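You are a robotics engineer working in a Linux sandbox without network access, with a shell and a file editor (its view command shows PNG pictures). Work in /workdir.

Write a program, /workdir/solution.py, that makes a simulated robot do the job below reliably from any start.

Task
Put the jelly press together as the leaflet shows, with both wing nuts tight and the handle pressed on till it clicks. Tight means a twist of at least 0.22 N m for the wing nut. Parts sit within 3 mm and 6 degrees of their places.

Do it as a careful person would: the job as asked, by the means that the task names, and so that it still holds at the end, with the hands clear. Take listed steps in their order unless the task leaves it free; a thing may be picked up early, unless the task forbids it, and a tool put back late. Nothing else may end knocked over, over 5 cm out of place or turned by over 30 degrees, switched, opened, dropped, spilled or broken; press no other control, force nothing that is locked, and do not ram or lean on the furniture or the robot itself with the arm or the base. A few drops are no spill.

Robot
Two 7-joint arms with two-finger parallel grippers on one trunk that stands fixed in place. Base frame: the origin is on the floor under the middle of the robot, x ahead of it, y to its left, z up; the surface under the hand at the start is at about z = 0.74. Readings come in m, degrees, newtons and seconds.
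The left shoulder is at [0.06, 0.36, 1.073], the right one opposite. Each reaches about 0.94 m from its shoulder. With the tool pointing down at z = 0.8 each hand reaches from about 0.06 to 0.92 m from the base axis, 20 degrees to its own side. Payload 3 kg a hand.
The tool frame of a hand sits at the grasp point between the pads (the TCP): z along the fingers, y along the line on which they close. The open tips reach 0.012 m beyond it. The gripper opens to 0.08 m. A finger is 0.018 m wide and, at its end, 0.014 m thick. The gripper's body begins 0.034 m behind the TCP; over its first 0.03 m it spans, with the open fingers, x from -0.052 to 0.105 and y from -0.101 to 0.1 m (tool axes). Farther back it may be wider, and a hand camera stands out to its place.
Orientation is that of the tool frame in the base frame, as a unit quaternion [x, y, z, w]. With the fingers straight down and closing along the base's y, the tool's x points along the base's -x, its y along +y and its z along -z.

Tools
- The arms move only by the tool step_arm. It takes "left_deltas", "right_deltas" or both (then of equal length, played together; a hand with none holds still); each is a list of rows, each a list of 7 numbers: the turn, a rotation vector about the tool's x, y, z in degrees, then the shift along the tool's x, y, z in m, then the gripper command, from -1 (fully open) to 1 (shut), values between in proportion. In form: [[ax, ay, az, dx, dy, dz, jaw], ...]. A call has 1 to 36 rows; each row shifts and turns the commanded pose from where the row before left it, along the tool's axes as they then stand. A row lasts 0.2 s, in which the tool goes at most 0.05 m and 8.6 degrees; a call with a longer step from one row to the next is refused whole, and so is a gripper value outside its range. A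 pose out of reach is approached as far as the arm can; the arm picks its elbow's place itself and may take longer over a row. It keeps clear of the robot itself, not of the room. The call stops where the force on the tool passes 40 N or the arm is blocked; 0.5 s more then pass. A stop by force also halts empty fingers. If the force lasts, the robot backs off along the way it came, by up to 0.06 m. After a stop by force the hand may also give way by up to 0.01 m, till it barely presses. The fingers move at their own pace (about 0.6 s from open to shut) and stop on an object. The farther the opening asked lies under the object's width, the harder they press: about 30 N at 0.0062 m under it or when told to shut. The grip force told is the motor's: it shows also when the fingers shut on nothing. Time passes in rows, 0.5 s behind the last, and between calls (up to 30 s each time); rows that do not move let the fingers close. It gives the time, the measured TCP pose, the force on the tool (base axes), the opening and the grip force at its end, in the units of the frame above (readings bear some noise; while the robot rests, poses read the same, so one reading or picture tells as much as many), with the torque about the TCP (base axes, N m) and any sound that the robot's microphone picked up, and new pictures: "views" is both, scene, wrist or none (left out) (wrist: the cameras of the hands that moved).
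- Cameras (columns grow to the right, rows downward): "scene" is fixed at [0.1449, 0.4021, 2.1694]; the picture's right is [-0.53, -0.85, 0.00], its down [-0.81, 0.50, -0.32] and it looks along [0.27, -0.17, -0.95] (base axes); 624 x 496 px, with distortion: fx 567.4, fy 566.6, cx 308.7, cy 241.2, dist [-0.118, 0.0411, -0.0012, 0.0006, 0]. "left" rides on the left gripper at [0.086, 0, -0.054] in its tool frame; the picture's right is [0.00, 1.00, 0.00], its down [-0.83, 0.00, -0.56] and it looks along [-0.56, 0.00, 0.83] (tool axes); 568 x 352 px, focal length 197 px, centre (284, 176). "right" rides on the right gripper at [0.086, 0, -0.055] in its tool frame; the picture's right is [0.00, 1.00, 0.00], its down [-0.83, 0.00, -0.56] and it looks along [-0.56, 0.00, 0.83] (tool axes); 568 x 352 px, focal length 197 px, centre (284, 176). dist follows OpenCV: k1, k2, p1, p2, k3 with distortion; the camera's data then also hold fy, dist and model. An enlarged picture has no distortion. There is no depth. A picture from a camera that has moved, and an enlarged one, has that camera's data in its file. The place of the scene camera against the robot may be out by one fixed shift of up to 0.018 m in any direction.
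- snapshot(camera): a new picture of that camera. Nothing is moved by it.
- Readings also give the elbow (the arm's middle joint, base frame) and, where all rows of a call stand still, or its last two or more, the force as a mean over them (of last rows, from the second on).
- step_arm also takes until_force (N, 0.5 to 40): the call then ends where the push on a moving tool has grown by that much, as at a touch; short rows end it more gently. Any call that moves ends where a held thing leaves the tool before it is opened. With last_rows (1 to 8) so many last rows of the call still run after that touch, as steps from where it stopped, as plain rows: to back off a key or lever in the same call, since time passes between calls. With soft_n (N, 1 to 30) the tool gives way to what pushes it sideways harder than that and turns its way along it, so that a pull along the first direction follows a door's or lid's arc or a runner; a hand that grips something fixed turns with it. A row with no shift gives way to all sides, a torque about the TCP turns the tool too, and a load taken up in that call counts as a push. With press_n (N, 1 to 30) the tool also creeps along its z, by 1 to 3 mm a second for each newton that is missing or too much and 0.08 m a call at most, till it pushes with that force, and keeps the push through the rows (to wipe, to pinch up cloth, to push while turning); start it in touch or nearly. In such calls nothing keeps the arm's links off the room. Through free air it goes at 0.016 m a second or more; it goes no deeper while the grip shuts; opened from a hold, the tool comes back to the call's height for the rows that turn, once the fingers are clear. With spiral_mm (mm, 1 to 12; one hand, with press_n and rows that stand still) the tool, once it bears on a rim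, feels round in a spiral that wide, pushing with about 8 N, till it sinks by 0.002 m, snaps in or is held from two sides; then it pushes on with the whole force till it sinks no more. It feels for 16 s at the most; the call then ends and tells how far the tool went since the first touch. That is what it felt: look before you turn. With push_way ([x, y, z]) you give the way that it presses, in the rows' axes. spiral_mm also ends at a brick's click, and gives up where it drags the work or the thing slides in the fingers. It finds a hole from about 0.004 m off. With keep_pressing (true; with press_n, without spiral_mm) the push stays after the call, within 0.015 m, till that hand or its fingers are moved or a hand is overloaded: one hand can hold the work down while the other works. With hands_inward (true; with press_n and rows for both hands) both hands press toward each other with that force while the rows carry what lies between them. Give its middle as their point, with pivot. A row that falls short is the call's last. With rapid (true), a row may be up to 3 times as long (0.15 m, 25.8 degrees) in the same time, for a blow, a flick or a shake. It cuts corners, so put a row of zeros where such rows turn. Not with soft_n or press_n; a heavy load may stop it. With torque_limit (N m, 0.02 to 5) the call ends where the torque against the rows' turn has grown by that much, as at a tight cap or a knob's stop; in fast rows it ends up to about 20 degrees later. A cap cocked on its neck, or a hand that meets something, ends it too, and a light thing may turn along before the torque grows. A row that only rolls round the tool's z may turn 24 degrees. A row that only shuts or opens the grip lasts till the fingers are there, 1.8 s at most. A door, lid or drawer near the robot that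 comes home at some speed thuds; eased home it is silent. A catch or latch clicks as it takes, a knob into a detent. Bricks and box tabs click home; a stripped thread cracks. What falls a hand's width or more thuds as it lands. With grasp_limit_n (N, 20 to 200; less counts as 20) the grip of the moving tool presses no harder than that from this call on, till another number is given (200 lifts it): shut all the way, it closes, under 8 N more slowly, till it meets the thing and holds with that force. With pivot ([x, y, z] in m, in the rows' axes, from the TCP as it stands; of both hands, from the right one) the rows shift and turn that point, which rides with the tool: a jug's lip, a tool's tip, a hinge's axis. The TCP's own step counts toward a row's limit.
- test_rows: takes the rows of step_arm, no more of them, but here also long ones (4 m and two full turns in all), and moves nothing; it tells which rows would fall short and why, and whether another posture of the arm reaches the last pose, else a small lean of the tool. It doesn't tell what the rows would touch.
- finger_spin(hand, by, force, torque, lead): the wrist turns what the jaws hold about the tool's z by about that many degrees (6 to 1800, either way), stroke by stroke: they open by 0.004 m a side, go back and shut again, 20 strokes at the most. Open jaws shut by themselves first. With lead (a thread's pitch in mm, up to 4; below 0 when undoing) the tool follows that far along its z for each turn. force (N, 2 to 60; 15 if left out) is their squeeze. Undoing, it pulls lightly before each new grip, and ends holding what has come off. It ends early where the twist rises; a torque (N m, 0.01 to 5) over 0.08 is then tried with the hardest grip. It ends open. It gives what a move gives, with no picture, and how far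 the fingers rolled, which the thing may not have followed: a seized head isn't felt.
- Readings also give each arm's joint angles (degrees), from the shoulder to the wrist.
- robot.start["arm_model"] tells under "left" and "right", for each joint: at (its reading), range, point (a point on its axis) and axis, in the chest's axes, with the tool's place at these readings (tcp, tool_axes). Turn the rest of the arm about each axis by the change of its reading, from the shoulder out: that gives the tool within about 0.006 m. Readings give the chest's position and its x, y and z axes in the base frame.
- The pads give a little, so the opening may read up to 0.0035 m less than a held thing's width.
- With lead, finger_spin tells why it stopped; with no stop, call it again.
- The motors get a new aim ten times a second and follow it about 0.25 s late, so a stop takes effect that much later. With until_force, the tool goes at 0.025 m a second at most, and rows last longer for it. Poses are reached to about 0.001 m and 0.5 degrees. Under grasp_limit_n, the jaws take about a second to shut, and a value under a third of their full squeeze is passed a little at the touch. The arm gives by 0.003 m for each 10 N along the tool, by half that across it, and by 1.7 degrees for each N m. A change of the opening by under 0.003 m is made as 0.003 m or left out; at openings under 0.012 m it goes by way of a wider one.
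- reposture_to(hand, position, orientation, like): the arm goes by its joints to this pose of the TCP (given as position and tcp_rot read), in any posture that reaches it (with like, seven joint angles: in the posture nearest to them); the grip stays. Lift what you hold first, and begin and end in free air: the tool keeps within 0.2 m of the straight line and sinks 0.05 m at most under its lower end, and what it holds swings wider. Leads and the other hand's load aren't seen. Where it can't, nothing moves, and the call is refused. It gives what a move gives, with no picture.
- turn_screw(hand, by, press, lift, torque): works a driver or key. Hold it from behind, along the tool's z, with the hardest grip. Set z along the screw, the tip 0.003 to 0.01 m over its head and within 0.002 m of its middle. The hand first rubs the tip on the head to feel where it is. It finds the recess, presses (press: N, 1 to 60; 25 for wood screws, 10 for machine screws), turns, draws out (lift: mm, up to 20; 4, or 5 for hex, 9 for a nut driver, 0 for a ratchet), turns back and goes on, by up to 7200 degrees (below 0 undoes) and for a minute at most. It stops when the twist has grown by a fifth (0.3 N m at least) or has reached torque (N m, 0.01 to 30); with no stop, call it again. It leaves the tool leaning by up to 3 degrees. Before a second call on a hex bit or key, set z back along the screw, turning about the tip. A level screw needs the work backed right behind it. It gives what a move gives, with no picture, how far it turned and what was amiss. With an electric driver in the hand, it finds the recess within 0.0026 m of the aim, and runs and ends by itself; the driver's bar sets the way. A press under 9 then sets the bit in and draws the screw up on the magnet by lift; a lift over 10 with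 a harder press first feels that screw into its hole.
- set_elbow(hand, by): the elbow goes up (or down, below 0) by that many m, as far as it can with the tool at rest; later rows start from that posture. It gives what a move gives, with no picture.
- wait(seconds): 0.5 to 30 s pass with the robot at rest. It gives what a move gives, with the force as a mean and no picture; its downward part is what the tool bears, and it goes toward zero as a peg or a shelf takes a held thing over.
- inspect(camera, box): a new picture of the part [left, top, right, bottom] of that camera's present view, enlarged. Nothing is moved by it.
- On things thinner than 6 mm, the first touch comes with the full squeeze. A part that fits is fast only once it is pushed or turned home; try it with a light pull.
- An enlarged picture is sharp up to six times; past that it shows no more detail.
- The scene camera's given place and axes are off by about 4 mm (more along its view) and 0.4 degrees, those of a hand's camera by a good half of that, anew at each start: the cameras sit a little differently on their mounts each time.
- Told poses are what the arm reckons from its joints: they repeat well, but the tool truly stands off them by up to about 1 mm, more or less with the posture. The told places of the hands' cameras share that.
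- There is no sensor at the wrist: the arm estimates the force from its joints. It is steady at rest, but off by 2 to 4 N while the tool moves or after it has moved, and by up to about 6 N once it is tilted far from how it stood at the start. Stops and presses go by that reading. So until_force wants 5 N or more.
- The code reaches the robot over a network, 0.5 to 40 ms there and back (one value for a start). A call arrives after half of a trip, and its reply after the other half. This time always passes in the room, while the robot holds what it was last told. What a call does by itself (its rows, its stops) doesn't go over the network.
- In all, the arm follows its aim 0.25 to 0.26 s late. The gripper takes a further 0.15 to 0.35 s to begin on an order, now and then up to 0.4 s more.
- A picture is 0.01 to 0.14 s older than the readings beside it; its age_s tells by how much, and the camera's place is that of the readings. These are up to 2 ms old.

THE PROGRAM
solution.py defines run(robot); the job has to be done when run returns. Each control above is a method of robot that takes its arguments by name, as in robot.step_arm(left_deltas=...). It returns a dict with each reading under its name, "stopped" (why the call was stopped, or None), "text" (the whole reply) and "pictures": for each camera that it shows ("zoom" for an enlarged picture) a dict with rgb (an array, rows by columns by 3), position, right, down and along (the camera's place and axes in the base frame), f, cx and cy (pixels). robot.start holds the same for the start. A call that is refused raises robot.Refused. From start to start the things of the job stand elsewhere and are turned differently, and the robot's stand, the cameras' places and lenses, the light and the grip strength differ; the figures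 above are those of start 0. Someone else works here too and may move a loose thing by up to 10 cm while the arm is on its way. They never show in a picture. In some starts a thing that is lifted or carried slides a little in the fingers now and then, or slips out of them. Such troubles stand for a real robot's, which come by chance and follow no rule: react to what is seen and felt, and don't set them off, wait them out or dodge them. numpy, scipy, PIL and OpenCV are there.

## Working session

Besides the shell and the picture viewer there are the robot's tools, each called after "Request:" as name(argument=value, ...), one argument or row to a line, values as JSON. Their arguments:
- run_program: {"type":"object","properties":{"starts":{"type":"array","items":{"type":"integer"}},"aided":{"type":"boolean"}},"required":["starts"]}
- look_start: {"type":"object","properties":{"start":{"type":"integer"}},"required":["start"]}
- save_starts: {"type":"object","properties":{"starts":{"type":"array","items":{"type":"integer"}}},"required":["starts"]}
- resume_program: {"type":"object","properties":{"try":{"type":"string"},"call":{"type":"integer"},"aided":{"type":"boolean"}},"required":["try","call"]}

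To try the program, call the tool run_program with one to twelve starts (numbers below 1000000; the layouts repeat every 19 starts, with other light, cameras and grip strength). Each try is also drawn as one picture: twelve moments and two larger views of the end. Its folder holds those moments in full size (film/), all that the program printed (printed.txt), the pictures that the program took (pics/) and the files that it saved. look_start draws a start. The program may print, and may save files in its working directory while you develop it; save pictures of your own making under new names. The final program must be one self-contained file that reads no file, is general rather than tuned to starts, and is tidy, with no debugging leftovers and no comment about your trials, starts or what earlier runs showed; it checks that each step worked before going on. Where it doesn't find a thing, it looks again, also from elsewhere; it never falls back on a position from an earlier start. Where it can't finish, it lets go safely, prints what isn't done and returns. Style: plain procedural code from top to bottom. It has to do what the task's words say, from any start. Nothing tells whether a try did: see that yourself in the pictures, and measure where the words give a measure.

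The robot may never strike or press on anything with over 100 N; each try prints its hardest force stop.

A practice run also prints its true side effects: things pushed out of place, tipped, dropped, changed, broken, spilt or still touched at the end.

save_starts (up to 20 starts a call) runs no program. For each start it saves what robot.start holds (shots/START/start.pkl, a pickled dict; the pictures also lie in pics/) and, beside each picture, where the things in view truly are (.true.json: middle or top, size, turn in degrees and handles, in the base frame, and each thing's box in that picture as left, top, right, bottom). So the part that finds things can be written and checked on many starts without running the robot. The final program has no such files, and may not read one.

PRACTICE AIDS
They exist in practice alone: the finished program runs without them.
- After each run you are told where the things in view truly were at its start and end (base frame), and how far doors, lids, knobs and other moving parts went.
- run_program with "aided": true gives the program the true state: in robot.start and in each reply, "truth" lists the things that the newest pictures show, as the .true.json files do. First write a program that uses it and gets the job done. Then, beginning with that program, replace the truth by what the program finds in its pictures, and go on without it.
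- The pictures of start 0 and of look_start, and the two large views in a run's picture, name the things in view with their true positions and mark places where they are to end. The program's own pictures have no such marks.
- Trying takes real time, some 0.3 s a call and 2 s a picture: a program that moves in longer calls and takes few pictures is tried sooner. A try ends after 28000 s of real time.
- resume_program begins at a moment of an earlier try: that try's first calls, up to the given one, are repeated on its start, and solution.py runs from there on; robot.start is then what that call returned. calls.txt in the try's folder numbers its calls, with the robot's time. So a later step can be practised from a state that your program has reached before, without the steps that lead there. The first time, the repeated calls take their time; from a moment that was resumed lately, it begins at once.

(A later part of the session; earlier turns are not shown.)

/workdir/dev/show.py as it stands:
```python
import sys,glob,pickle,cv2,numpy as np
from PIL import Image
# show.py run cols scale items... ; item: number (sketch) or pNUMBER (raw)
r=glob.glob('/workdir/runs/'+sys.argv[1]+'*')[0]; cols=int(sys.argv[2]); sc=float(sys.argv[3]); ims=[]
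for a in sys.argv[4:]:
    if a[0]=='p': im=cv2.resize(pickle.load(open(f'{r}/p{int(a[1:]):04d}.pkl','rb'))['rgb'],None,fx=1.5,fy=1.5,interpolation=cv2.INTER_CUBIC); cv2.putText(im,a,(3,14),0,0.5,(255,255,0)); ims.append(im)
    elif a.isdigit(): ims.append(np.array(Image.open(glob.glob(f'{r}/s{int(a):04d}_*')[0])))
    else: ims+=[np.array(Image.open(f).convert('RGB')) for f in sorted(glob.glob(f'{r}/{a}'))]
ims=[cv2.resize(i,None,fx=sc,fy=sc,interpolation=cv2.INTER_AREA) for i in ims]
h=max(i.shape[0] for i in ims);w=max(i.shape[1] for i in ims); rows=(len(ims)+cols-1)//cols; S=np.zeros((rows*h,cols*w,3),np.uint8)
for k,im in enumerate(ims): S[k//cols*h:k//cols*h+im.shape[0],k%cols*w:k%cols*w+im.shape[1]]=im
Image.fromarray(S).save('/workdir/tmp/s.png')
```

Request:
run_program(
  starts=[1,3,5,7],
  aided=true,
)

```text
start 1: the program ran to its end; ended at 1185 s after 687 calls; force stops 0; side effects: none; picture: runs/028_start1/film.png
truly, at the start (base frame, m): press base middle [0.652, 0.0, 0.852], turned -90.0 degrees; juice cup middle [0.481, 0.051, 0.763], turned 46.0 degrees; juice pan middle [0.717, 0.27, 0.752], turned 155.0 degrees; oak stave middle [0.488, -0.168, 0.794], turned -2.0 degrees; oak stave middle [0.486, -0.23, 0.794], turned -2.0 degrees; oak stave middle [0.484, -0.292, 0.794], turned -2.0 degrees; oak stave middle [0.481, -0.354, 0.794], turned -2.0 degrees; oak stave middle [0.548, -0.17, 0.794], turned -2.0 degrees; oak stave middle [0.546, -0.232, 0.794], turned -2.0 degrees; oak stave middle [0.543, -0.294, 0.794], turned -2.0 degrees; oak stave middle [0.541, -0.356, 0.794], turned -2.0 degrees; basket hoop middle [0.679, -0.209, 0.748], turned -85.0 degrees; press ram middle [0.546, 0.275, 0.788], turned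 -159.0 degrees; cross beam middle [0.747, -0.475, 0.781], turned -169.0 degrees; wing nut middle [0.73, 0.462, 0.749], turned 149.0 degrees; wing nut middle [0.752, -0.329, 0.749], turned -134.0 degrees
truly, at the end (base frame, m): press base middle [0.652, 0.0, 0.852], turned -90.0 degrees; juice cup middle [0.57, 0.0, 0.774], turned 165.0 degrees; juice pan middle [0.551, 0.133, 0.752], turned -84.0 degrees; oak stave middle [0.56, 0.181, 0.792], turned -84.0 degrees; oak stave middle [0.541, -0.356, 0.794], turned 178.0 degrees; oak stave middle [0.484, -0.292, 0.794], turned -2.0 degrees; oak stave middle [0.481, -0.354, 0.794], turned -2.0 degrees; oak stave middle [0.601, 0.105, 0.792], turned -39.0 degrees; oak stave middle [0.443, 0.303, 0.747], turned -6.0 degrees; oak stave middle [0.544, -0.295, 0.794], turned -2.0 degrees; oak stave middle [0.64, 0.239, 0.747], turned 109.0 degrees; basket hoop middle [0.679, -0.209, 0.748], turned -85.0 degrees; press ram middle [0.545, 0.278, 0.788], turned -158.0 degrees; cross beam middle [0.747, -0.475, 0.781], turned -169.0 degrees; wing nut middle [0.73, 0.462, 0.749], turned 149.0 degrees; wing nut middle [0.752, -0.329, 0.749], turned -134.0 degrees
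Looking again: the cup isn't between the fingers.
Looking again: the pan isn't where it was.
Looking again: the pan isn't where it was.
Looking again: the pan isn't where it was.
Looking again: the fingers missed the pan.
Looking again: the pan isn't where it was.
Looking again: the pan isn't where it was.
Looking again: the pan isn't where it was.
Looking again: the fingers missed the pan.
Looking again: the pan isn't where it was.
Looking again: the pan isn't where it was.
Looking again: the stave slipped out of the fingers.
Looking again: the stave doesn't sit right.
Looking again: the base isn't where it was.
Looking again: the base isn't where it was.
Looking again: the base isn't where it was.
Looking again: the base isn't where it was.
Looking again: the base isn't where it was.
Looking again: the base isn't where it was.
Looking again: the base isn't where it was.
Looking again: the base isn't where it was.
Looking again: the base isn't where it was.
Looking again: the base isn't where it was.
Looking again: the base isn't where it was.
Not done: stave, stave, stave, stave, hoop, ram, beam, nut, nut, handle

start 3: the program ran to its end; ended at 1032 s after 637 calls; force stops 0; side effects: none; picture: runs/028_start3/film.png
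truly, at the start (base frame, m): press base middle [0.614, 0.0, 0.852], turned -92.0 degrees; juice cup middle [0.51, 0.267, 0.763], turned -128.0 degrees; juice pan middle [0.671, 0.234, 0.752], turned -90.0 degrees; oak stave middle [0.426, -0.218, 0.794], turned -1.0 degrees; oak stave middle [0.425, -0.28, 0.794], turned -1.0 degrees; oak stave middle [0.424, -0.342, 0.794], turned -1.0 degrees; oak stave middle [0.423, -0.404, 0.794], turned -1.0 degrees; oak stave middle [0.486, -0.219, 0.794], turned -1.0 degrees; oak stave middle [0.485, -0.281, 0.794], turned -1.0 degrees; oak stave middle [0.484, -0.343, 0.794], turned -1.0 degrees; oak stave middle [0.483, -0.405, 0.794], turned -1.0 degrees; basket hoop middle [0.64, -0.206, 0.748], turned -93.0 degrees; press ram middle [0.657, 0.432, 0.788], turned 97.0 degrees; cross beam middle [0.633, -0.488, 0.781], turned 9.0 degrees; wing nut middle [0.606, 0.504, 0.749], turned -1.0 degrees; wing nut middle [0.795, -0.061, 0.749], turned -95.0 degrees
truly, at the end (base frame, m): press base middle [0.614, 0.0, 0.852], turned -92.0 degrees; juice cup middle [0.533, 0.004, 0.774], turned -162.0 degrees; juice pan middle [0.636, -0.001, 0.816], turned -92.0 degrees; oak stave middle [0.618, 0.033, 0.856], turned 133.0 degrees; oak stave middle [0.682, -0.036, 0.856], turned 133.0 degrees; oak stave middle [0.696, -0.004, 0.857], turned -2.0 degrees; oak stave middle [0.603, 0.0, 0.856], turned 177.0 degrees; oak stave middle [0.615, -0.034, 0.856], turned 43.0 degrees; oak stave middle [0.684, 0.03, 0.856], turned 43.0 degrees; oak stave middle [0.652, 0.045, 0.856], turned -92.0 degrees; oak stave middle [0.648, -0.048, 0.856], turned 88.0 degrees; basket hoop middle [0.65, -0.001, 0.892], turned -47.0 degrees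; press ram middle [0.65, -0.001, 0.868], turned 36.0 degrees; cross beam middle [0.65, 0.0, 0.961], turned 88.0 degrees; wing nut middle [0.654, 0.094, 0.965], turned 64.0 degrees; wing nut middle [0.795, -0.061, 0.749], turned -95.0 degrees
Looking again: the nut isn't between the fingers.
Looking again: the nut isn't between the fingers.
Looking again: no hand can bring the nut to its place.
Looking again: no hand can bring the nut to its place.
Looking again: no hand can bring the nut to its place.
Looking again: no hand can bring the nut to its place.
Looking again: no hand can bring the nut to its place.
Looking again: no hand can bring the nut to its place.
Looking again: no hand can bring the nut to its place.
Looking again: no hand can bring the nut to its place.
Looking again: no hand can bring the nut to its place.
Looking again: no hand can bring the nut to its place.
Looking again: no hand can bring the nut to its place.
Looking again: no hand can bring the nut to its place.
Not done: nut, handle

start 5: the program ran to its end; ended at 789 s after 489 calls; force stops 0; side effects: none; picture: runs/028_start5/film.png
truly, at the start (base frame, m): press base middle [0.562, 0.144, 0.852], turned -84.0 degrees; juice cup middle [0.761, 0.242, 0.763], turned 160.0 degrees; juice pan middle [0.685, 0.434, 0.752], turned -88.0 degrees; oak stave middle [0.469, -0.051, 0.794], turned 0.0 degrees; oak stave middle [0.47, -0.113, 0.794], turned 0.0 degrees; oak stave middle [0.47, -0.175, 0.794], turned 0.0 degrees; oak stave middle [0.47, -0.237, 0.794], turned 0.0 degrees; oak stave middle [0.529, -0.051, 0.794], turned 0.0 degrees; oak stave middle [0.53, -0.113, 0.794], turned 0.0 degrees; oak stave middle [0.53, -0.175, 0.794], turned 0.0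 degrees; oak stave middle [0.53, -0.237, 0.794], turned 0.0 degrees; basket hoop middle [0.64, -0.108, 0.748], turned 173.0 degrees; press ram middle [0.432, 0.354, 0.788], turned -91.0 degrees; cross beam middle [0.518, -0.35, 0.781], turned -177.0 degrees; wing nut middle [0.836, 0.558, 0.749], turned 24.0 degrees; wing nut middle [0.772, -0.024, 0.749], turned 143.0 degrees
truly, at the end (base frame, m): press base middle [0.562, 0.144, 0.852], turned -84.0 degrees; juice cup middle [0.481, 0.135, 0.774], turned 33.0 degrees; juice pan middle [0.584, 0.147, 0.816], turned -84.0 degrees; oak stave middle [0.561, 0.178, 0.856], turned 142.0 degrees; oak stave middle [0.634, 0.119, 0.857], turned 141.0 degrees; oak stave middle [0.592, 0.195, 0.856], turned -84.0 degrees; oak stave middle [0.552, 0.143, 0.857], turned 6.0 degrees; oak stave middle [0.568, 0.112, 0.856], turned 52.0 degrees; oak stave middle [0.627, 0.185, 0.856], turned 51.0 degrees; oak stave middle [0.644, 0.153, 0.856], turned 6.0 degrees; oak stave middle [0.603, 0.101, 0.856], turned 97.0 degrees; basket hoop middle [0.597, 0.148, 0.892], turned 141.0 degrees; press ram middle [0.598, 0.147, 0.868], turned -144.0 degrees; cross beam middle [0.598, 0.149, 0.962], turned 96.0 degrees; wing nut middle [0.836, 0.558, 0.749], turned 24.0 degrees; wing nut middle [0.772, -0.024, 0.749], turned 143.0 degrees
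Looking again: no hand can bring the nut to its place.
Looking again: no hand can bring the nut to its place.
Looking again: no hand can bring the nut to its place.
Looking again: no hand can bring the nut to its place.
Looking again: no hand can bring the nut to its place.
Looking again: no hand can bring the nut to its place.
Looking again: no hand can bring the nut to its place.
Looking again: no hand can bring the nut to its place.
Looking again: no hand can bring the nut to its place.
Looking again: no hand can bring the nut to its place.
Looking again: no hand can bring the nut to its place.
Not done: nut, nut, handle

start 7: the program ran to its end; ended at 852 s after 532 calls; force stops 0; side effects: none; picture: runs/028_start7/film.png
truly, at the start (base frame, m): press base middle [0.53, 0.136, 0.852], turned 86.0 degrees; juice cup middle [0.455, 0.327, 0.763], turned 155.0 degrees; juice pan middle [0.662, 0.428, 0.752], turned -67.0 degrees; oak stave middle [0.443, -0.057, 0.794], turned 0.0 degrees; oak stave middle [0.443, -0.119, 0.794], turned 0.0 degrees; oak stave middle [0.443, -0.181, 0.794], turned 0.0 degrees; oak stave middle [0.443, -0.243, 0.794], turned 0.0 degrees; oak stave middle [0.503, -0.057, 0.794], turned 0.0 degrees; oak stave middle [0.503, -0.119, 0.794], turned 0.0 degrees; oak stave middle [0.503, -0.181, 0.794], turned 0.0 degrees; oak stave middle [0.503, -0.243, 0.794], turned 0.0 degrees; basket hoop middle [0.62, -0.074, 0.748], turned -79.0 degrees; press ram middle [0.697, 0.601, 0.788], turned 89.0 degrees; cross beam middle [0.655, -0.186, 0.781], turned -1.0 degrees; wing nut middle [0.422, 0.466, 0.749], turned -113.0 degrees; wing nut middle [0.687, -0.342, 0.749], turned 178.0 degrees
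truly, at the end (base frame, m): press base middle [0.53, 0.136, 0.852], turned 86.0 degrees; juice cup middle [0.611, 0.131, 0.774], turned 75.0 degrees; juice pan middle [0.507, 0.137, 0.816], turned 86.0 degrees; oak stave middle [0.459, 0.107, 0.856], turned 40.0 degrees; oak stave middle [0.491, 0.091, 0.856], turned 86.0 degrees; oak stave middle [0.53, 0.169, 0.856], turned 41.0 degrees; oak stave middle [0.541, 0.134, 0.856], turned -4.0 degrees; oak stave middle [0.463, 0.174, 0.857], turned -49.0 degrees; oak stave middle [0.497, 0.185, 0.856], turned -95.0 degrees; oak stave middle [0.447, 0.141, 0.856], turned -4.0 degrees; oak stave middle [0.525, 0.103, 0.856], turned -49.0 degrees; basket hoop middle [0.494, 0.139, 0.892], turned -94.0 degrees; press ram middle [0.494, 0.139, 0.868], turned 40.0 degrees; cross beam middle [0.493, 0.139, 0.962], turned -94.0 degrees; wing nut middle [0.481, 0.368, 0.749], turned -19.0 degrees; wing nut middle [0.652, -0.044, 0.749], turned -1.0 degrees
Looking again: the right hand didn't get through.
Looking again: the left arm has no free way.
Looking again: the left arm has no free way.
Looking again: the nut isn't between the fingers.
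Looking again: the nut isn't between the fingers.
Not done: nut, nut, handle
```

```bash
cd /workdir; awk '$1<=175' runs/028_start1/log.txt | cut -c1-150
```

```text
   6 left mount (0.3 -0.8 -1.7) 1.00
  14 right mount (-0.1 0.4 1.9) 1.00
  17 search base 1.67 [0.6897 -0.0001 0.7398 h-90 t0]
  17 search leaflet 1.41 [0.9063 -0.0106 0.7411 h3 t0]
  17 search rack 1.60 [0.5154 -0.2618 0.7401 h178 t0]
  17 search pan 1.22 [0.7149 0.2580 0.7402 h111 t0]
  17 search beam 1.55 [0.7444 -0.4719 0.7613 h10 t1]
  17 search rest 1.63 [0.6743 -0.4519 0.7400 h32 t0]
  17 search ram 1.53 [0.5488 0.2757 0.7402 h1 t0]
  17 search hoop 1.27 [0.6805 -0.2100 0.7401 h6 t0]
  17 search cup 1.35 [0.4832 0.0518 0.7400 h0 t0]
  17 search handle 1.62 [0.8171 -0.1648 0.7400 h95 t0]
  17 search nut 1.24 [0.7293 0.4508 0.7490 h158 t90]
  17 search nut 1.17 [0.7615 -0.3388 0.7490 h-149 t90]
  17 PLAN cup 0.79 right 54.00 0.00 True [0.4832 0.0518 0.7780 h-135 t180]
  21 look_at cup 1.72 (-1.7 -0.0 -1.6 0.1 -0.0 -0.1)
  24   between 0.03 (0.2 1.8 -0.8 -1.4 0.2 0.0)
  24 SETBACK the cup isn't between the fingers
  40 search cup 1.33 [0.4734 -0.0302 0.7402 h-2 t0]
  40 search nut 1.14 [0.7630 -0.3395 0.7491 h-150 t90]
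  40 PLAN cup 1.39 right 54.00 0.14 True [0.4734 -0.0302 0.7801 h-137 t165]
  44 look_at cup 1.72 (-1.5 0.5 -1.4 0.1 -0.0 -2.4)
  47   between 0.91 (-0.3 -0.0 -0.1 0.1 -0.2 -0.1)
  48 gripped cup 54.00 52.40 (-0.4 -0.1 -0.5 0.3 -0.2 -0.1)
  52   load 0.90 (-1.7 -0.5 -0.1 -0.1 0.1 0.1)
  52   place 0.91 (-0.7 -3.2 -0.1 -0.0 -0.0 -0.3)
  55   load 0.88 (0.1 -0.0 -0.0 -0.0 0.1 0.1)
  55   place 0.81 (-0.4 0.1 0.6 -0.1 -0.0 0.0)
  56   above (0.0 -0.7 -0.5 -0.0 -0.0 -0.1)
  57   down (-0.4 -0.3 0.4 -0.0 -0.0 -0.1) (-1.3 1.8 3.1)
  60   place 0.81 (0.2 -0.0 0.1 -0.1 -0.0 0.0)
  60   seated 0.93 (-0.7 0.2 -0.5 0.2 0.3 -1.0)
  60 PLAN pan 1.13 left 26.40 0.00 True [0.7923 0.2876 0.7561 h21 t180]
  68 look_at pan 0.88 (0.2 2.3 1.1 0.1 0.0 -0.5)
  68   again 0.88 (0.2 2.3 1.1 0.1 0.0 -0.5)
  69   wide 0.00 None
  69 SETBACK the pan isn't where it was
  84 PLAN pan 4.13 left 26.40 1.50 True [0.7923 0.2876 0.7561 h21 t180]
  91 look_at pan 0.89 (0.4 2.0 1.0 0.1 -0.0 -0.8)
  91   again 0.88 (0.4 2.1 1.0 0.1 -0.0 -0.7)
  92   wide 0.00 None
  92 SETBACK the pan isn't where it was
 107 search nut 1.16 [0.7468 -0.3324 0.7490 h98 t90]
 107 PLAN pan 7.02 left 26.40 2.02 True [0.7949 0.2886 0.7580 h21 t165]
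 114 look_at pan 0.89 (0.6 2.2 1.3 0.1 -0.0 -0.6)
 114   again 0.88 (0.6 2.2 1.3 0.2 -0.0 -0.7)
 115   wide 0.00 None
 115 SETBACK the pan isn't where it was
 130 search nut 1.15 [0.7614 -0.3390 0.7490 h-153 t90]
 130 PLAN pan 7.10 left 26.40 3.00 True [0.7923 0.2876 0.7561 h-159 t180]
 137 look_at pan 1.21 (1.7 1.1 0.3 0.0 0.0 -0.9)
 140   between 0.78 (0.0 0.6 -0.1 -0.1 0.1 -0.1)
 142 gripped pan 26.40 0.00 (2.3 0.1 -0.3 0.0 0.2 -0.0)
 143 SETBACK the fingers missed the pan
 158 PLAN pan 7.10 left 26.40 2.02 True [0.7937 0.2885 0.7583 h20 t165]
 165 look_at pan 0.88 (-0.8 3.5 1.1 0.2 -0.0 0.7)
 165   again 0.89 (-0.8 3.6 1.1 0.2 -0.0 0.7)
 166   wide 0.70 [0.0753 -0.1027 0.7402 h128 t0]
 166 SETBACK the pan isn't where it was
```

View /workdir/runs/028_start1/film.png

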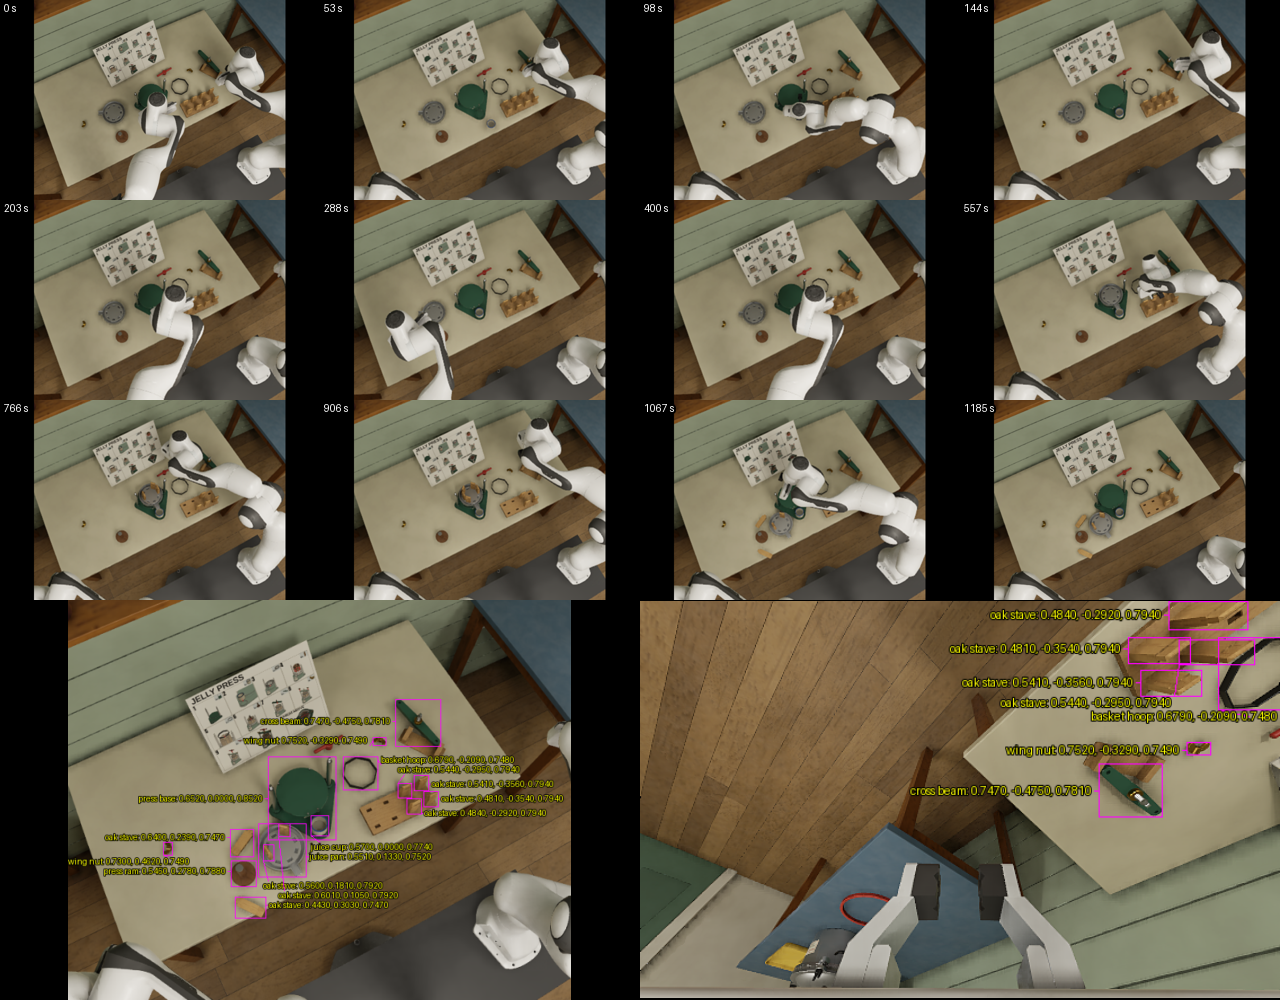

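```bash
cd /workdir; awk '$1>=330 && $1<=640' runs/028_start1/log.txt | grep -v "search nut" | cut -c1-130 | tail -n +22 | head -120; python dev/show.py 028_start1 3 0.7 p8 p16 p68 p69 137 140
```

```text
 369   place 0.81 (-1.5 -2.2 2.1 0.0 0.1 -0.2)
 372   load 0.83 (-0.2 -0.2 -0.2 -0.1 -0.0 -0.0)
 372   place 0.75 (0.0 0.0 0.1 -0.0 0.0 -0.2)
 373   above (0.2 0.2 -0.7 -0.2 0.2 -0.1)
 374   down (-0.0 0.5 -0.4 -0.0 -0.0 -0.1) (-1.5 1.3 6.9)
 377   place 0.73 (0.1 -0.2 -0.3 0.0 0.1 -0.2)
 377   seated 0.75 (-0.1 -0.0 0.5 -0.0 -0.0 0.2)
 377 PLAN stave 2.30 right 8.00 0.00 True [0.5495 -0.1703 0.8388 h-92 t180]
 384 look_at stave 1.68 (3.9 -1.9 -1.9 -0.0 -0.3 -0.3)
 384   own 0.97 (-0.1 -0.2 0.0 0.0 -0.1 0.2)
 387   between 0.85 (-0.2 0.5 0.3 0.0 -0.2 0.0)
 388 gripped stave 8.00 7.40 (-0.1 -1.1 -0.3 0.2 -0.1 0.4)
 393   load 0.94 (1.3 -0.8 0.1 -0.3 -0.1 0.3)
 393   place 0.93 (-2.7 -0.1 -0.5 -0.0 -0.0 0.1)
 396   load 0.88 (-0.3 -0.1 -0.3 0.1 -0.1 0.1)
 396   place 0.95 (0.5 0.5 0.0 0.0 0.0 0.0)
 397   above (0.5 -0.2 -0.3 0.1 -0.0 0.0)
 398   down (0.3 -0.4 0.6 0.1 -0.0 0.0) (-0.9 2.1 1.2)
 401   place 0.86 (-0.1 -0.7 -0.4 0.0 0.0 -0.2)
 401   seated 0.88 (-0.2 -0.2 -0.5 -0.1 -0.4 0.1)
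 401 PLAN stave 3.42 right 8.00 0.00 True [0.5419 -0.2924 0.8371 h-92 t180]
 407 look_at stave 1.64 (-0.5 0.4 0.4 -0.0 -0.2 0.2)
 407   own 0.83 (-0.0 0.1 -0.0 -0.0 -0.0 0.1)
 410   between 0.90 (-0.2 -0.0 -0.2 0.1 -0.1 -0.1)
 411 gripped stave 8.00 7.40 (0.0 -0.1 0.5 0.0 -0.1 -0.0)
 413   STOP stopped in row 8 (right hand): the held thing left the tool; the commanded pose is now the measured one
 413   HEARD heard: thud
 413 SETBACK the stave slipped out of the fingers
 428 search stave 0.87 [0.5819 -0.3436 0.7545 h-167 t90]
 442 search stave 0.77 [0.5656 -0.3553 0.7545 h179 t90]
 456 search stave 0.75 [0.5664 -0.3553 0.7543 h179 t90]
 456 PLAN stave 3.41 right 8.00 0.00 True [0.5407 -0.3547 0.8375 h-92 t180]
 459 look_at stave 1.64 (-0.2 -0.0 -0.2 0.0 -0.1 -0.0)
 459   own 0.84 (0.0 -0.1 0.0 -0.0 -0.0 0.0)
 462   between 0.83 (-0.3 0.2 0.0 -0.2 0.0 -0.1)
 463 gripped stave 8.00 7.40 (-0.6 -1.0 0.5 0.0 0.0 0.1)
 468   load 0.89 (-0.3 -1.0 0.2 -0.3 -0.1 -0.0)
 468   place 0.97 (-1.4 2.0 0.1 0.0 0.0 0.1)
 471   load 0.81 (0.1 -0.4 0.2 0.0 0.1 0.3)
 471   place 0.90 (0.5 -0.4 0.1 0.0 -0.0 0.0)
 472   above (0.7 -0.8 -0.3 0.1 -0.1 0.3)
 473   down (0.4 -0.2 0.2 0.1 -0.1 -0.2) (0.7 1.6 3.2)
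 476   place 0.92 (-0.0 -0.5 0.3 0.0 -0.0 -0.1)
 476   seated 0.95 (-0.1 -0.5 -0.3 -0.2 -0.1 0.5)
 476 PLAN stave 2.72 left 8.00 0.00 True [0.4855 -0.2286 0.8373 h88 t180]
 482 look_at stave 1.52 (-2.5 2.9 0.7 0.0 0.1 0.0)
 482   own 0.81 (0.0 0.0 0.0 0.0 0.1 -0.1)
 485   between 0.74 (0.4 0.5 0.9 -0.0 -0.2 -0.1)
 486 gripped stave 8.00 7.40 (-0.1 0.1 0.3 0.2 -0.2 0.1)
 490   load 0.85 (1.0 -0.1 1.4 0.4 0.2 0.1)
 490   place 0.89 (-2.5 -1.8 0.4 -0.0 0.0 0.5)
 493   load 0.84 (0.3 -0.2 0.1 0.1 -0.4 0.2)
 493   place 0.81 (-0.0 1.0 0.7 -0.0 0.0 -0.1)
 494   above (-0.9 -0.5 0.5 0.2 0.0 0.1)
 495   down (-0.3 -0.6 -8.3 0.2 0.0 0.1) (-0.2 0.6 0.4)
 497   load 0.84 (-0.1 0.3 -0.5 -0.4 0.0 0.0)
 497   place 0.85 (0.3 0.0 -0.0 -0.0 0.0 -0.1)
 498   above (0.6 0.3 -0.4 -0.3 0.1 0.1)
 499   down (0.2 -0.3 -0.1 -0.3 0.1 0.1) (-1.8 0.1 4.5)
 502   place 0.85 (-0.2 0.4 0.2 -0.0 0.0 0.1)
 502   seated 0.53 (1.4 -0.2 0.6 -0.7 0.3 6.9)
 502 SETBACK the stave doesn't sit right
 516 search stave 0.78 [0.5831 -0.3452 0.7544 h-163 t90]
 530 search stave 0.70 [0.5651 -0.3571 0.7545 h178 t90]
 544 search stave 0.39 [0.5670 -0.2465 0.7542 h125 t90]
 544 PLAN stave 2.87 right 8.00 0.14 True [0.6536 0.0343 0.9037 h-128 t164]
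 547 look_at stave 1.14 (2.0 0.3 -0.3 -0.0 -0.2 2.6)
 550   between 0.68 (0.1 -0.5 -1.3 -0.2 -0.2 -0.1)
 551 gripped stave 8.00 7.70 (0.1 -0.2 0.4 0.4 -0.3 0.9)
 555   load 0.90 (-0.6 -0.2 1.9 -1.9 1.3 1.2)
 555   place 0.20 (0.1 -8.2 0.1 0.0 0.0 -1.0)
 555 SETBACK the base isn't where it was
 557   HEARD heard: thud
 563 search base 0.93 [0.6914 -0.0006 0.7401 h-90 t0]
 563 search stave 1.57 [0.6622 0.2050 0.7468 h146 t90]
 563 PLAN stave 3.69 right 8.00 1.64 True [0.3295 -0.6204 1.1498 h135 t180]
 568   load 0.92 (0.2 0.3 1.9 1.9 -0.3 -0.2)
 568   place 0.11 (0.9 -9.2 0.1 -0.0 0.0 0.9)
 568 SETBACK the base isn't where it was
 575 search base 0.94 [0.6918 -0.0007 0.7402 h-90 t0]
 575 PLAN stave 5.18 right 8.00 3.14 True [0.3309 -0.6202 1.1497 h135 t180]
 580   load 0.90 (0.7 0.1 2.3 0.2 -1.0 0.0)
 580   place 0.11 (1.6 -9.8 0.1 -0.0 -0.0 1.0)
 580 SETBACK the base isn't where it was
 587 search base 0.94 [0.6918 -0.0004 0.7404 h-90 t0]
 587 PLAN stave 6.67 right 8.00 4.64 True [0.3297 -0.6187 1.1503 h135 t180]
 592   load 0.91 (-0.1 0.1 0.3 -0.1 0.2 -0.1)
 592   place 0.10 (2.5 -10.0 0.2 -0.0 -0.0 0.9)
 592 SETBACK the base isn't where it was
 599 search base 0.93 [0.6917 -0.0005 0.7402 h-90 t0]
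 599 PLAN stave 8.17 right 8.00 6.14 True [0.3308 -0.6197 1.1496 h135 t180]
 604   load 0.92 (-0.1 0.0 -0.2 -0.1 -0.1 -0.0)
 604   place 0.10 (1.4 -9.7 0.1 -0.0 0.0 0.9)
 604 SETBACK the base isn't where it was
 611 search base 0.92 [0.6916 -0.0003 0.7404 h-90 t0]
 611 PLAN stave 9.67 right 8.00 7.64 True [0.3303 -0.6194 1.1499 h135 t180]
 616   load 0.92 (0.2 -0.2 0.2 0.2 0.2 0.1)
 616   place 0.12 (-2.2 -8.4 0.1 -0.0 0.0 0.8)
 616 SETBACK the base isn't where it was
 623 search base 0.94 [0.6919 -0.0005 0.7404 h-90 t0]
 623 PLAN stave 11.17 right 8.00 9.14 True [0.3299 -0.6200 1.1497 h135 t180]
 628   load 0.92 (-0.2 0.0 -0.2 -0.0 -0.1 0.2)
 628   place 0.10 (2.3 -9.9 0.2 -0.0 -0.0 0.9)
 628 SETBACK the base isn't where it was
 635 search base 0.94 [0.6919 -0.0001 0.7405 h-90 t0]
 635 PLAN stave 12.67 right 8.00 10.64 True [0.3312 -0.6203 1.1502 h135 t180]
 640   load 0.91 (0.9 -0.0 2.3 0.0 -0.2 -0.2)
 640   place 0.10 (2.8 -9.7 0.2 -0.0 -0.0 0.9)
 640 SETBACK the base isn't where it wasTraceback (most recent call last):
  File "/workdir/dev/show.py", line 6, in <module>
    if a[0]=='p': im=cv2.resize(pickle.load(open(f'{r}/p{int(a[1:]):04d}.pkl','rb'))['rgb'],None,fx=1.5,fy=1.5,interpolation=cv2.INTER_CUBIC); cv2.putText(im,a,(3,14),0,0.5,(255,255,0)); ims.append(im)
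                                            ~~~~^^^^^^^^^^^^^^^^^^^^^^^^^^^^^^^^^^^
FileNotFoundError: [Errno 2] No such file or directory: '/workdir/runs/028_start1/p0008.pkl'
```

View /workdir/tmp/s.png

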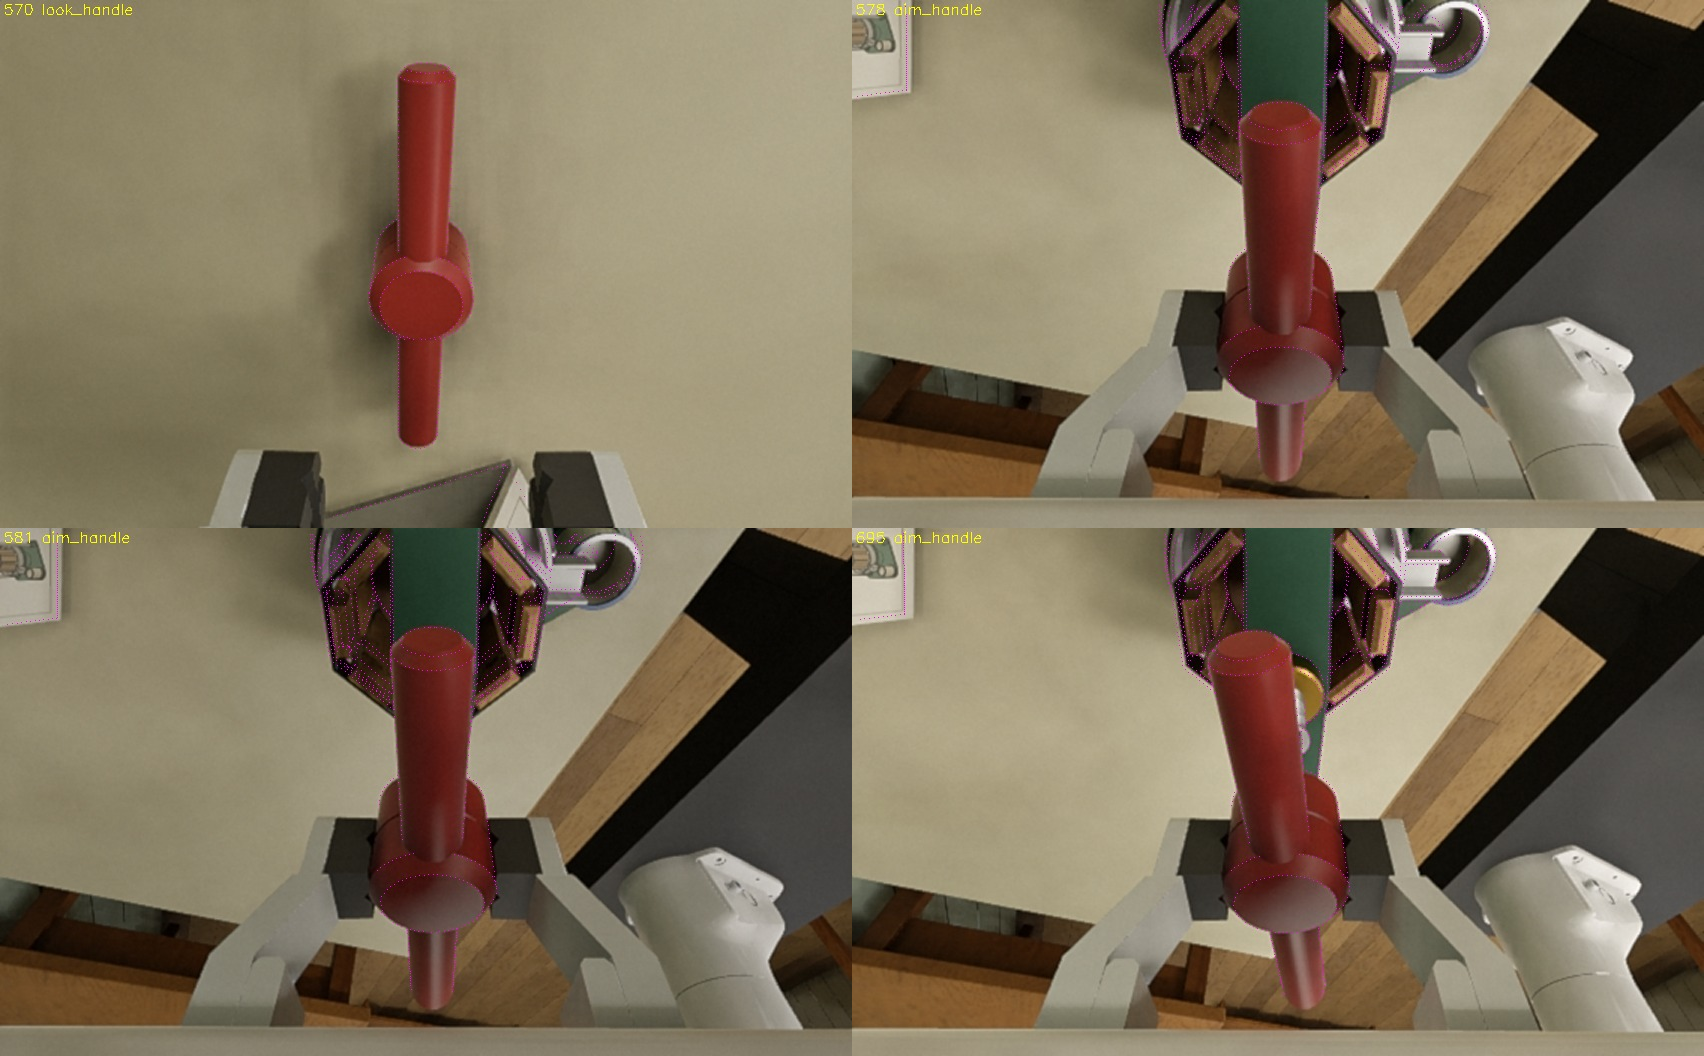

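```bash
cd /workdir; ls runs/028_start1/p00* | head -8 | tr '\n' ' '; python dev/show.py 028_start1 3 0.7 p7 p9 p68 p69 137 140 502 547 550 555 p563 p568; grep -E "^ (41[1-3]|55[1-7]) " runs/028_start1/trace.txt | cut -c1-200
```

```text
runs/028_start1/p0006.pkl runs/028_start1/p0007.pkl runs/028_start1/p0009.pkl runs/028_start1/p0014.pkl runs/028_start1/p0015.pkl runs/028_start1/p0017.pkl runs/028_start1/p0021.pkl runs/028_start1/p0024.pkl  411 t651 right 1  [0.5431 -0.2929 0.8369 h-92 t180] w7.4 g33.2 F(-0.7 1.8 -0.1) T[0.02, -0.2, 0.08] q[6, 15, 1, 140, -1, 25, -80] 
 412 t652 right 4  [0.5425 -0.2929 0.8563 h-92 t180] w7.4 g32.6 F(-0.8 2.6 1.4) T[-0.04, -0.14, 0.1] q[6, 12, 2, 140, -1, 28, -80] 
 413 t654 right 8  [0.5422 -0.2928 0.9931 h-92 t180] w0.0 g23.5 F(0.1 3.0 -0.5) T[-0.2, -0.19, -0.09] q[6, -4, 2, 136, 0, 48, -80] stopped in row 8 (right hand): the held thing left the tool; the comm
 551 t914 right 1  [0.6523 0.0350 0.9030 h-126 t164] w7.7 g33.4 F(-1.1 1.1 0.8) T[-0.12, -0.3, -0.5] q[30, 33, 3, 101, 7, 30, -27] 
 552 t915 right 4  [0.6510 0.0348 0.9211 h-126 t165] w7.4 g32.9 F(-4.4 0.3 -3.3) T[-0.31, 0.03, -0.23] q[30, 32, 3, 101, 7, 34, -26] 
 553 t917 right 7  [0.6508 0.0349 1.0429 h-126 t164] w7.4 g33.4 F(-0.1 2.3 -7.2) T[0.09, 0.04, -0.01] q[30, 22, 3, 96, 6, 47, -25] 
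 554 t918 right swing  [0.6554 0.0340 1.0423 h-135 t165] w7.4 g32.8 F(-0.8 4.1 -6.8) T[0.0, 0.02, -0.03] q[32, 23, 1, 96, 3, 46, -14] 
 556 t920 right 5  [0.6555 0.0332 1.0829 h-135 t165] w7.4 g32.8 F(-0.3 3.2 -6.1) T[0.03, 0.04, -0.06] q[32, 21, 1, 93, 3, 51, -13] 
 557 t920 left 1  [0.3300 0.6200 1.1498 h-135 t180] w80.0 g0.0 F(1.8 2.0 -0.4) T[-0.18, 0.15, -0.01] q[-42, -34, -1, 139, -1, 74, 2] Traceback (most recent call last):
  File "/workdir/dev/show.py", line 7, in <module>
    elif a.isdigit(): ims.append(np.array(Image.open(glob.glob(f'{r}/s{int(a):04d}_*')[0])))
                                                     ~~~~~~~~~~~~~~~~~~~~~~~~~~~~~~~~~^^^
IndexError: list index out of range
```

```bash
cd /workdir; python dev/show.py 028_start1 3 0.7 p7 p9 p68 p69 137 140 502 547 550 p555 p563 p568
```

```text
(no output)
```

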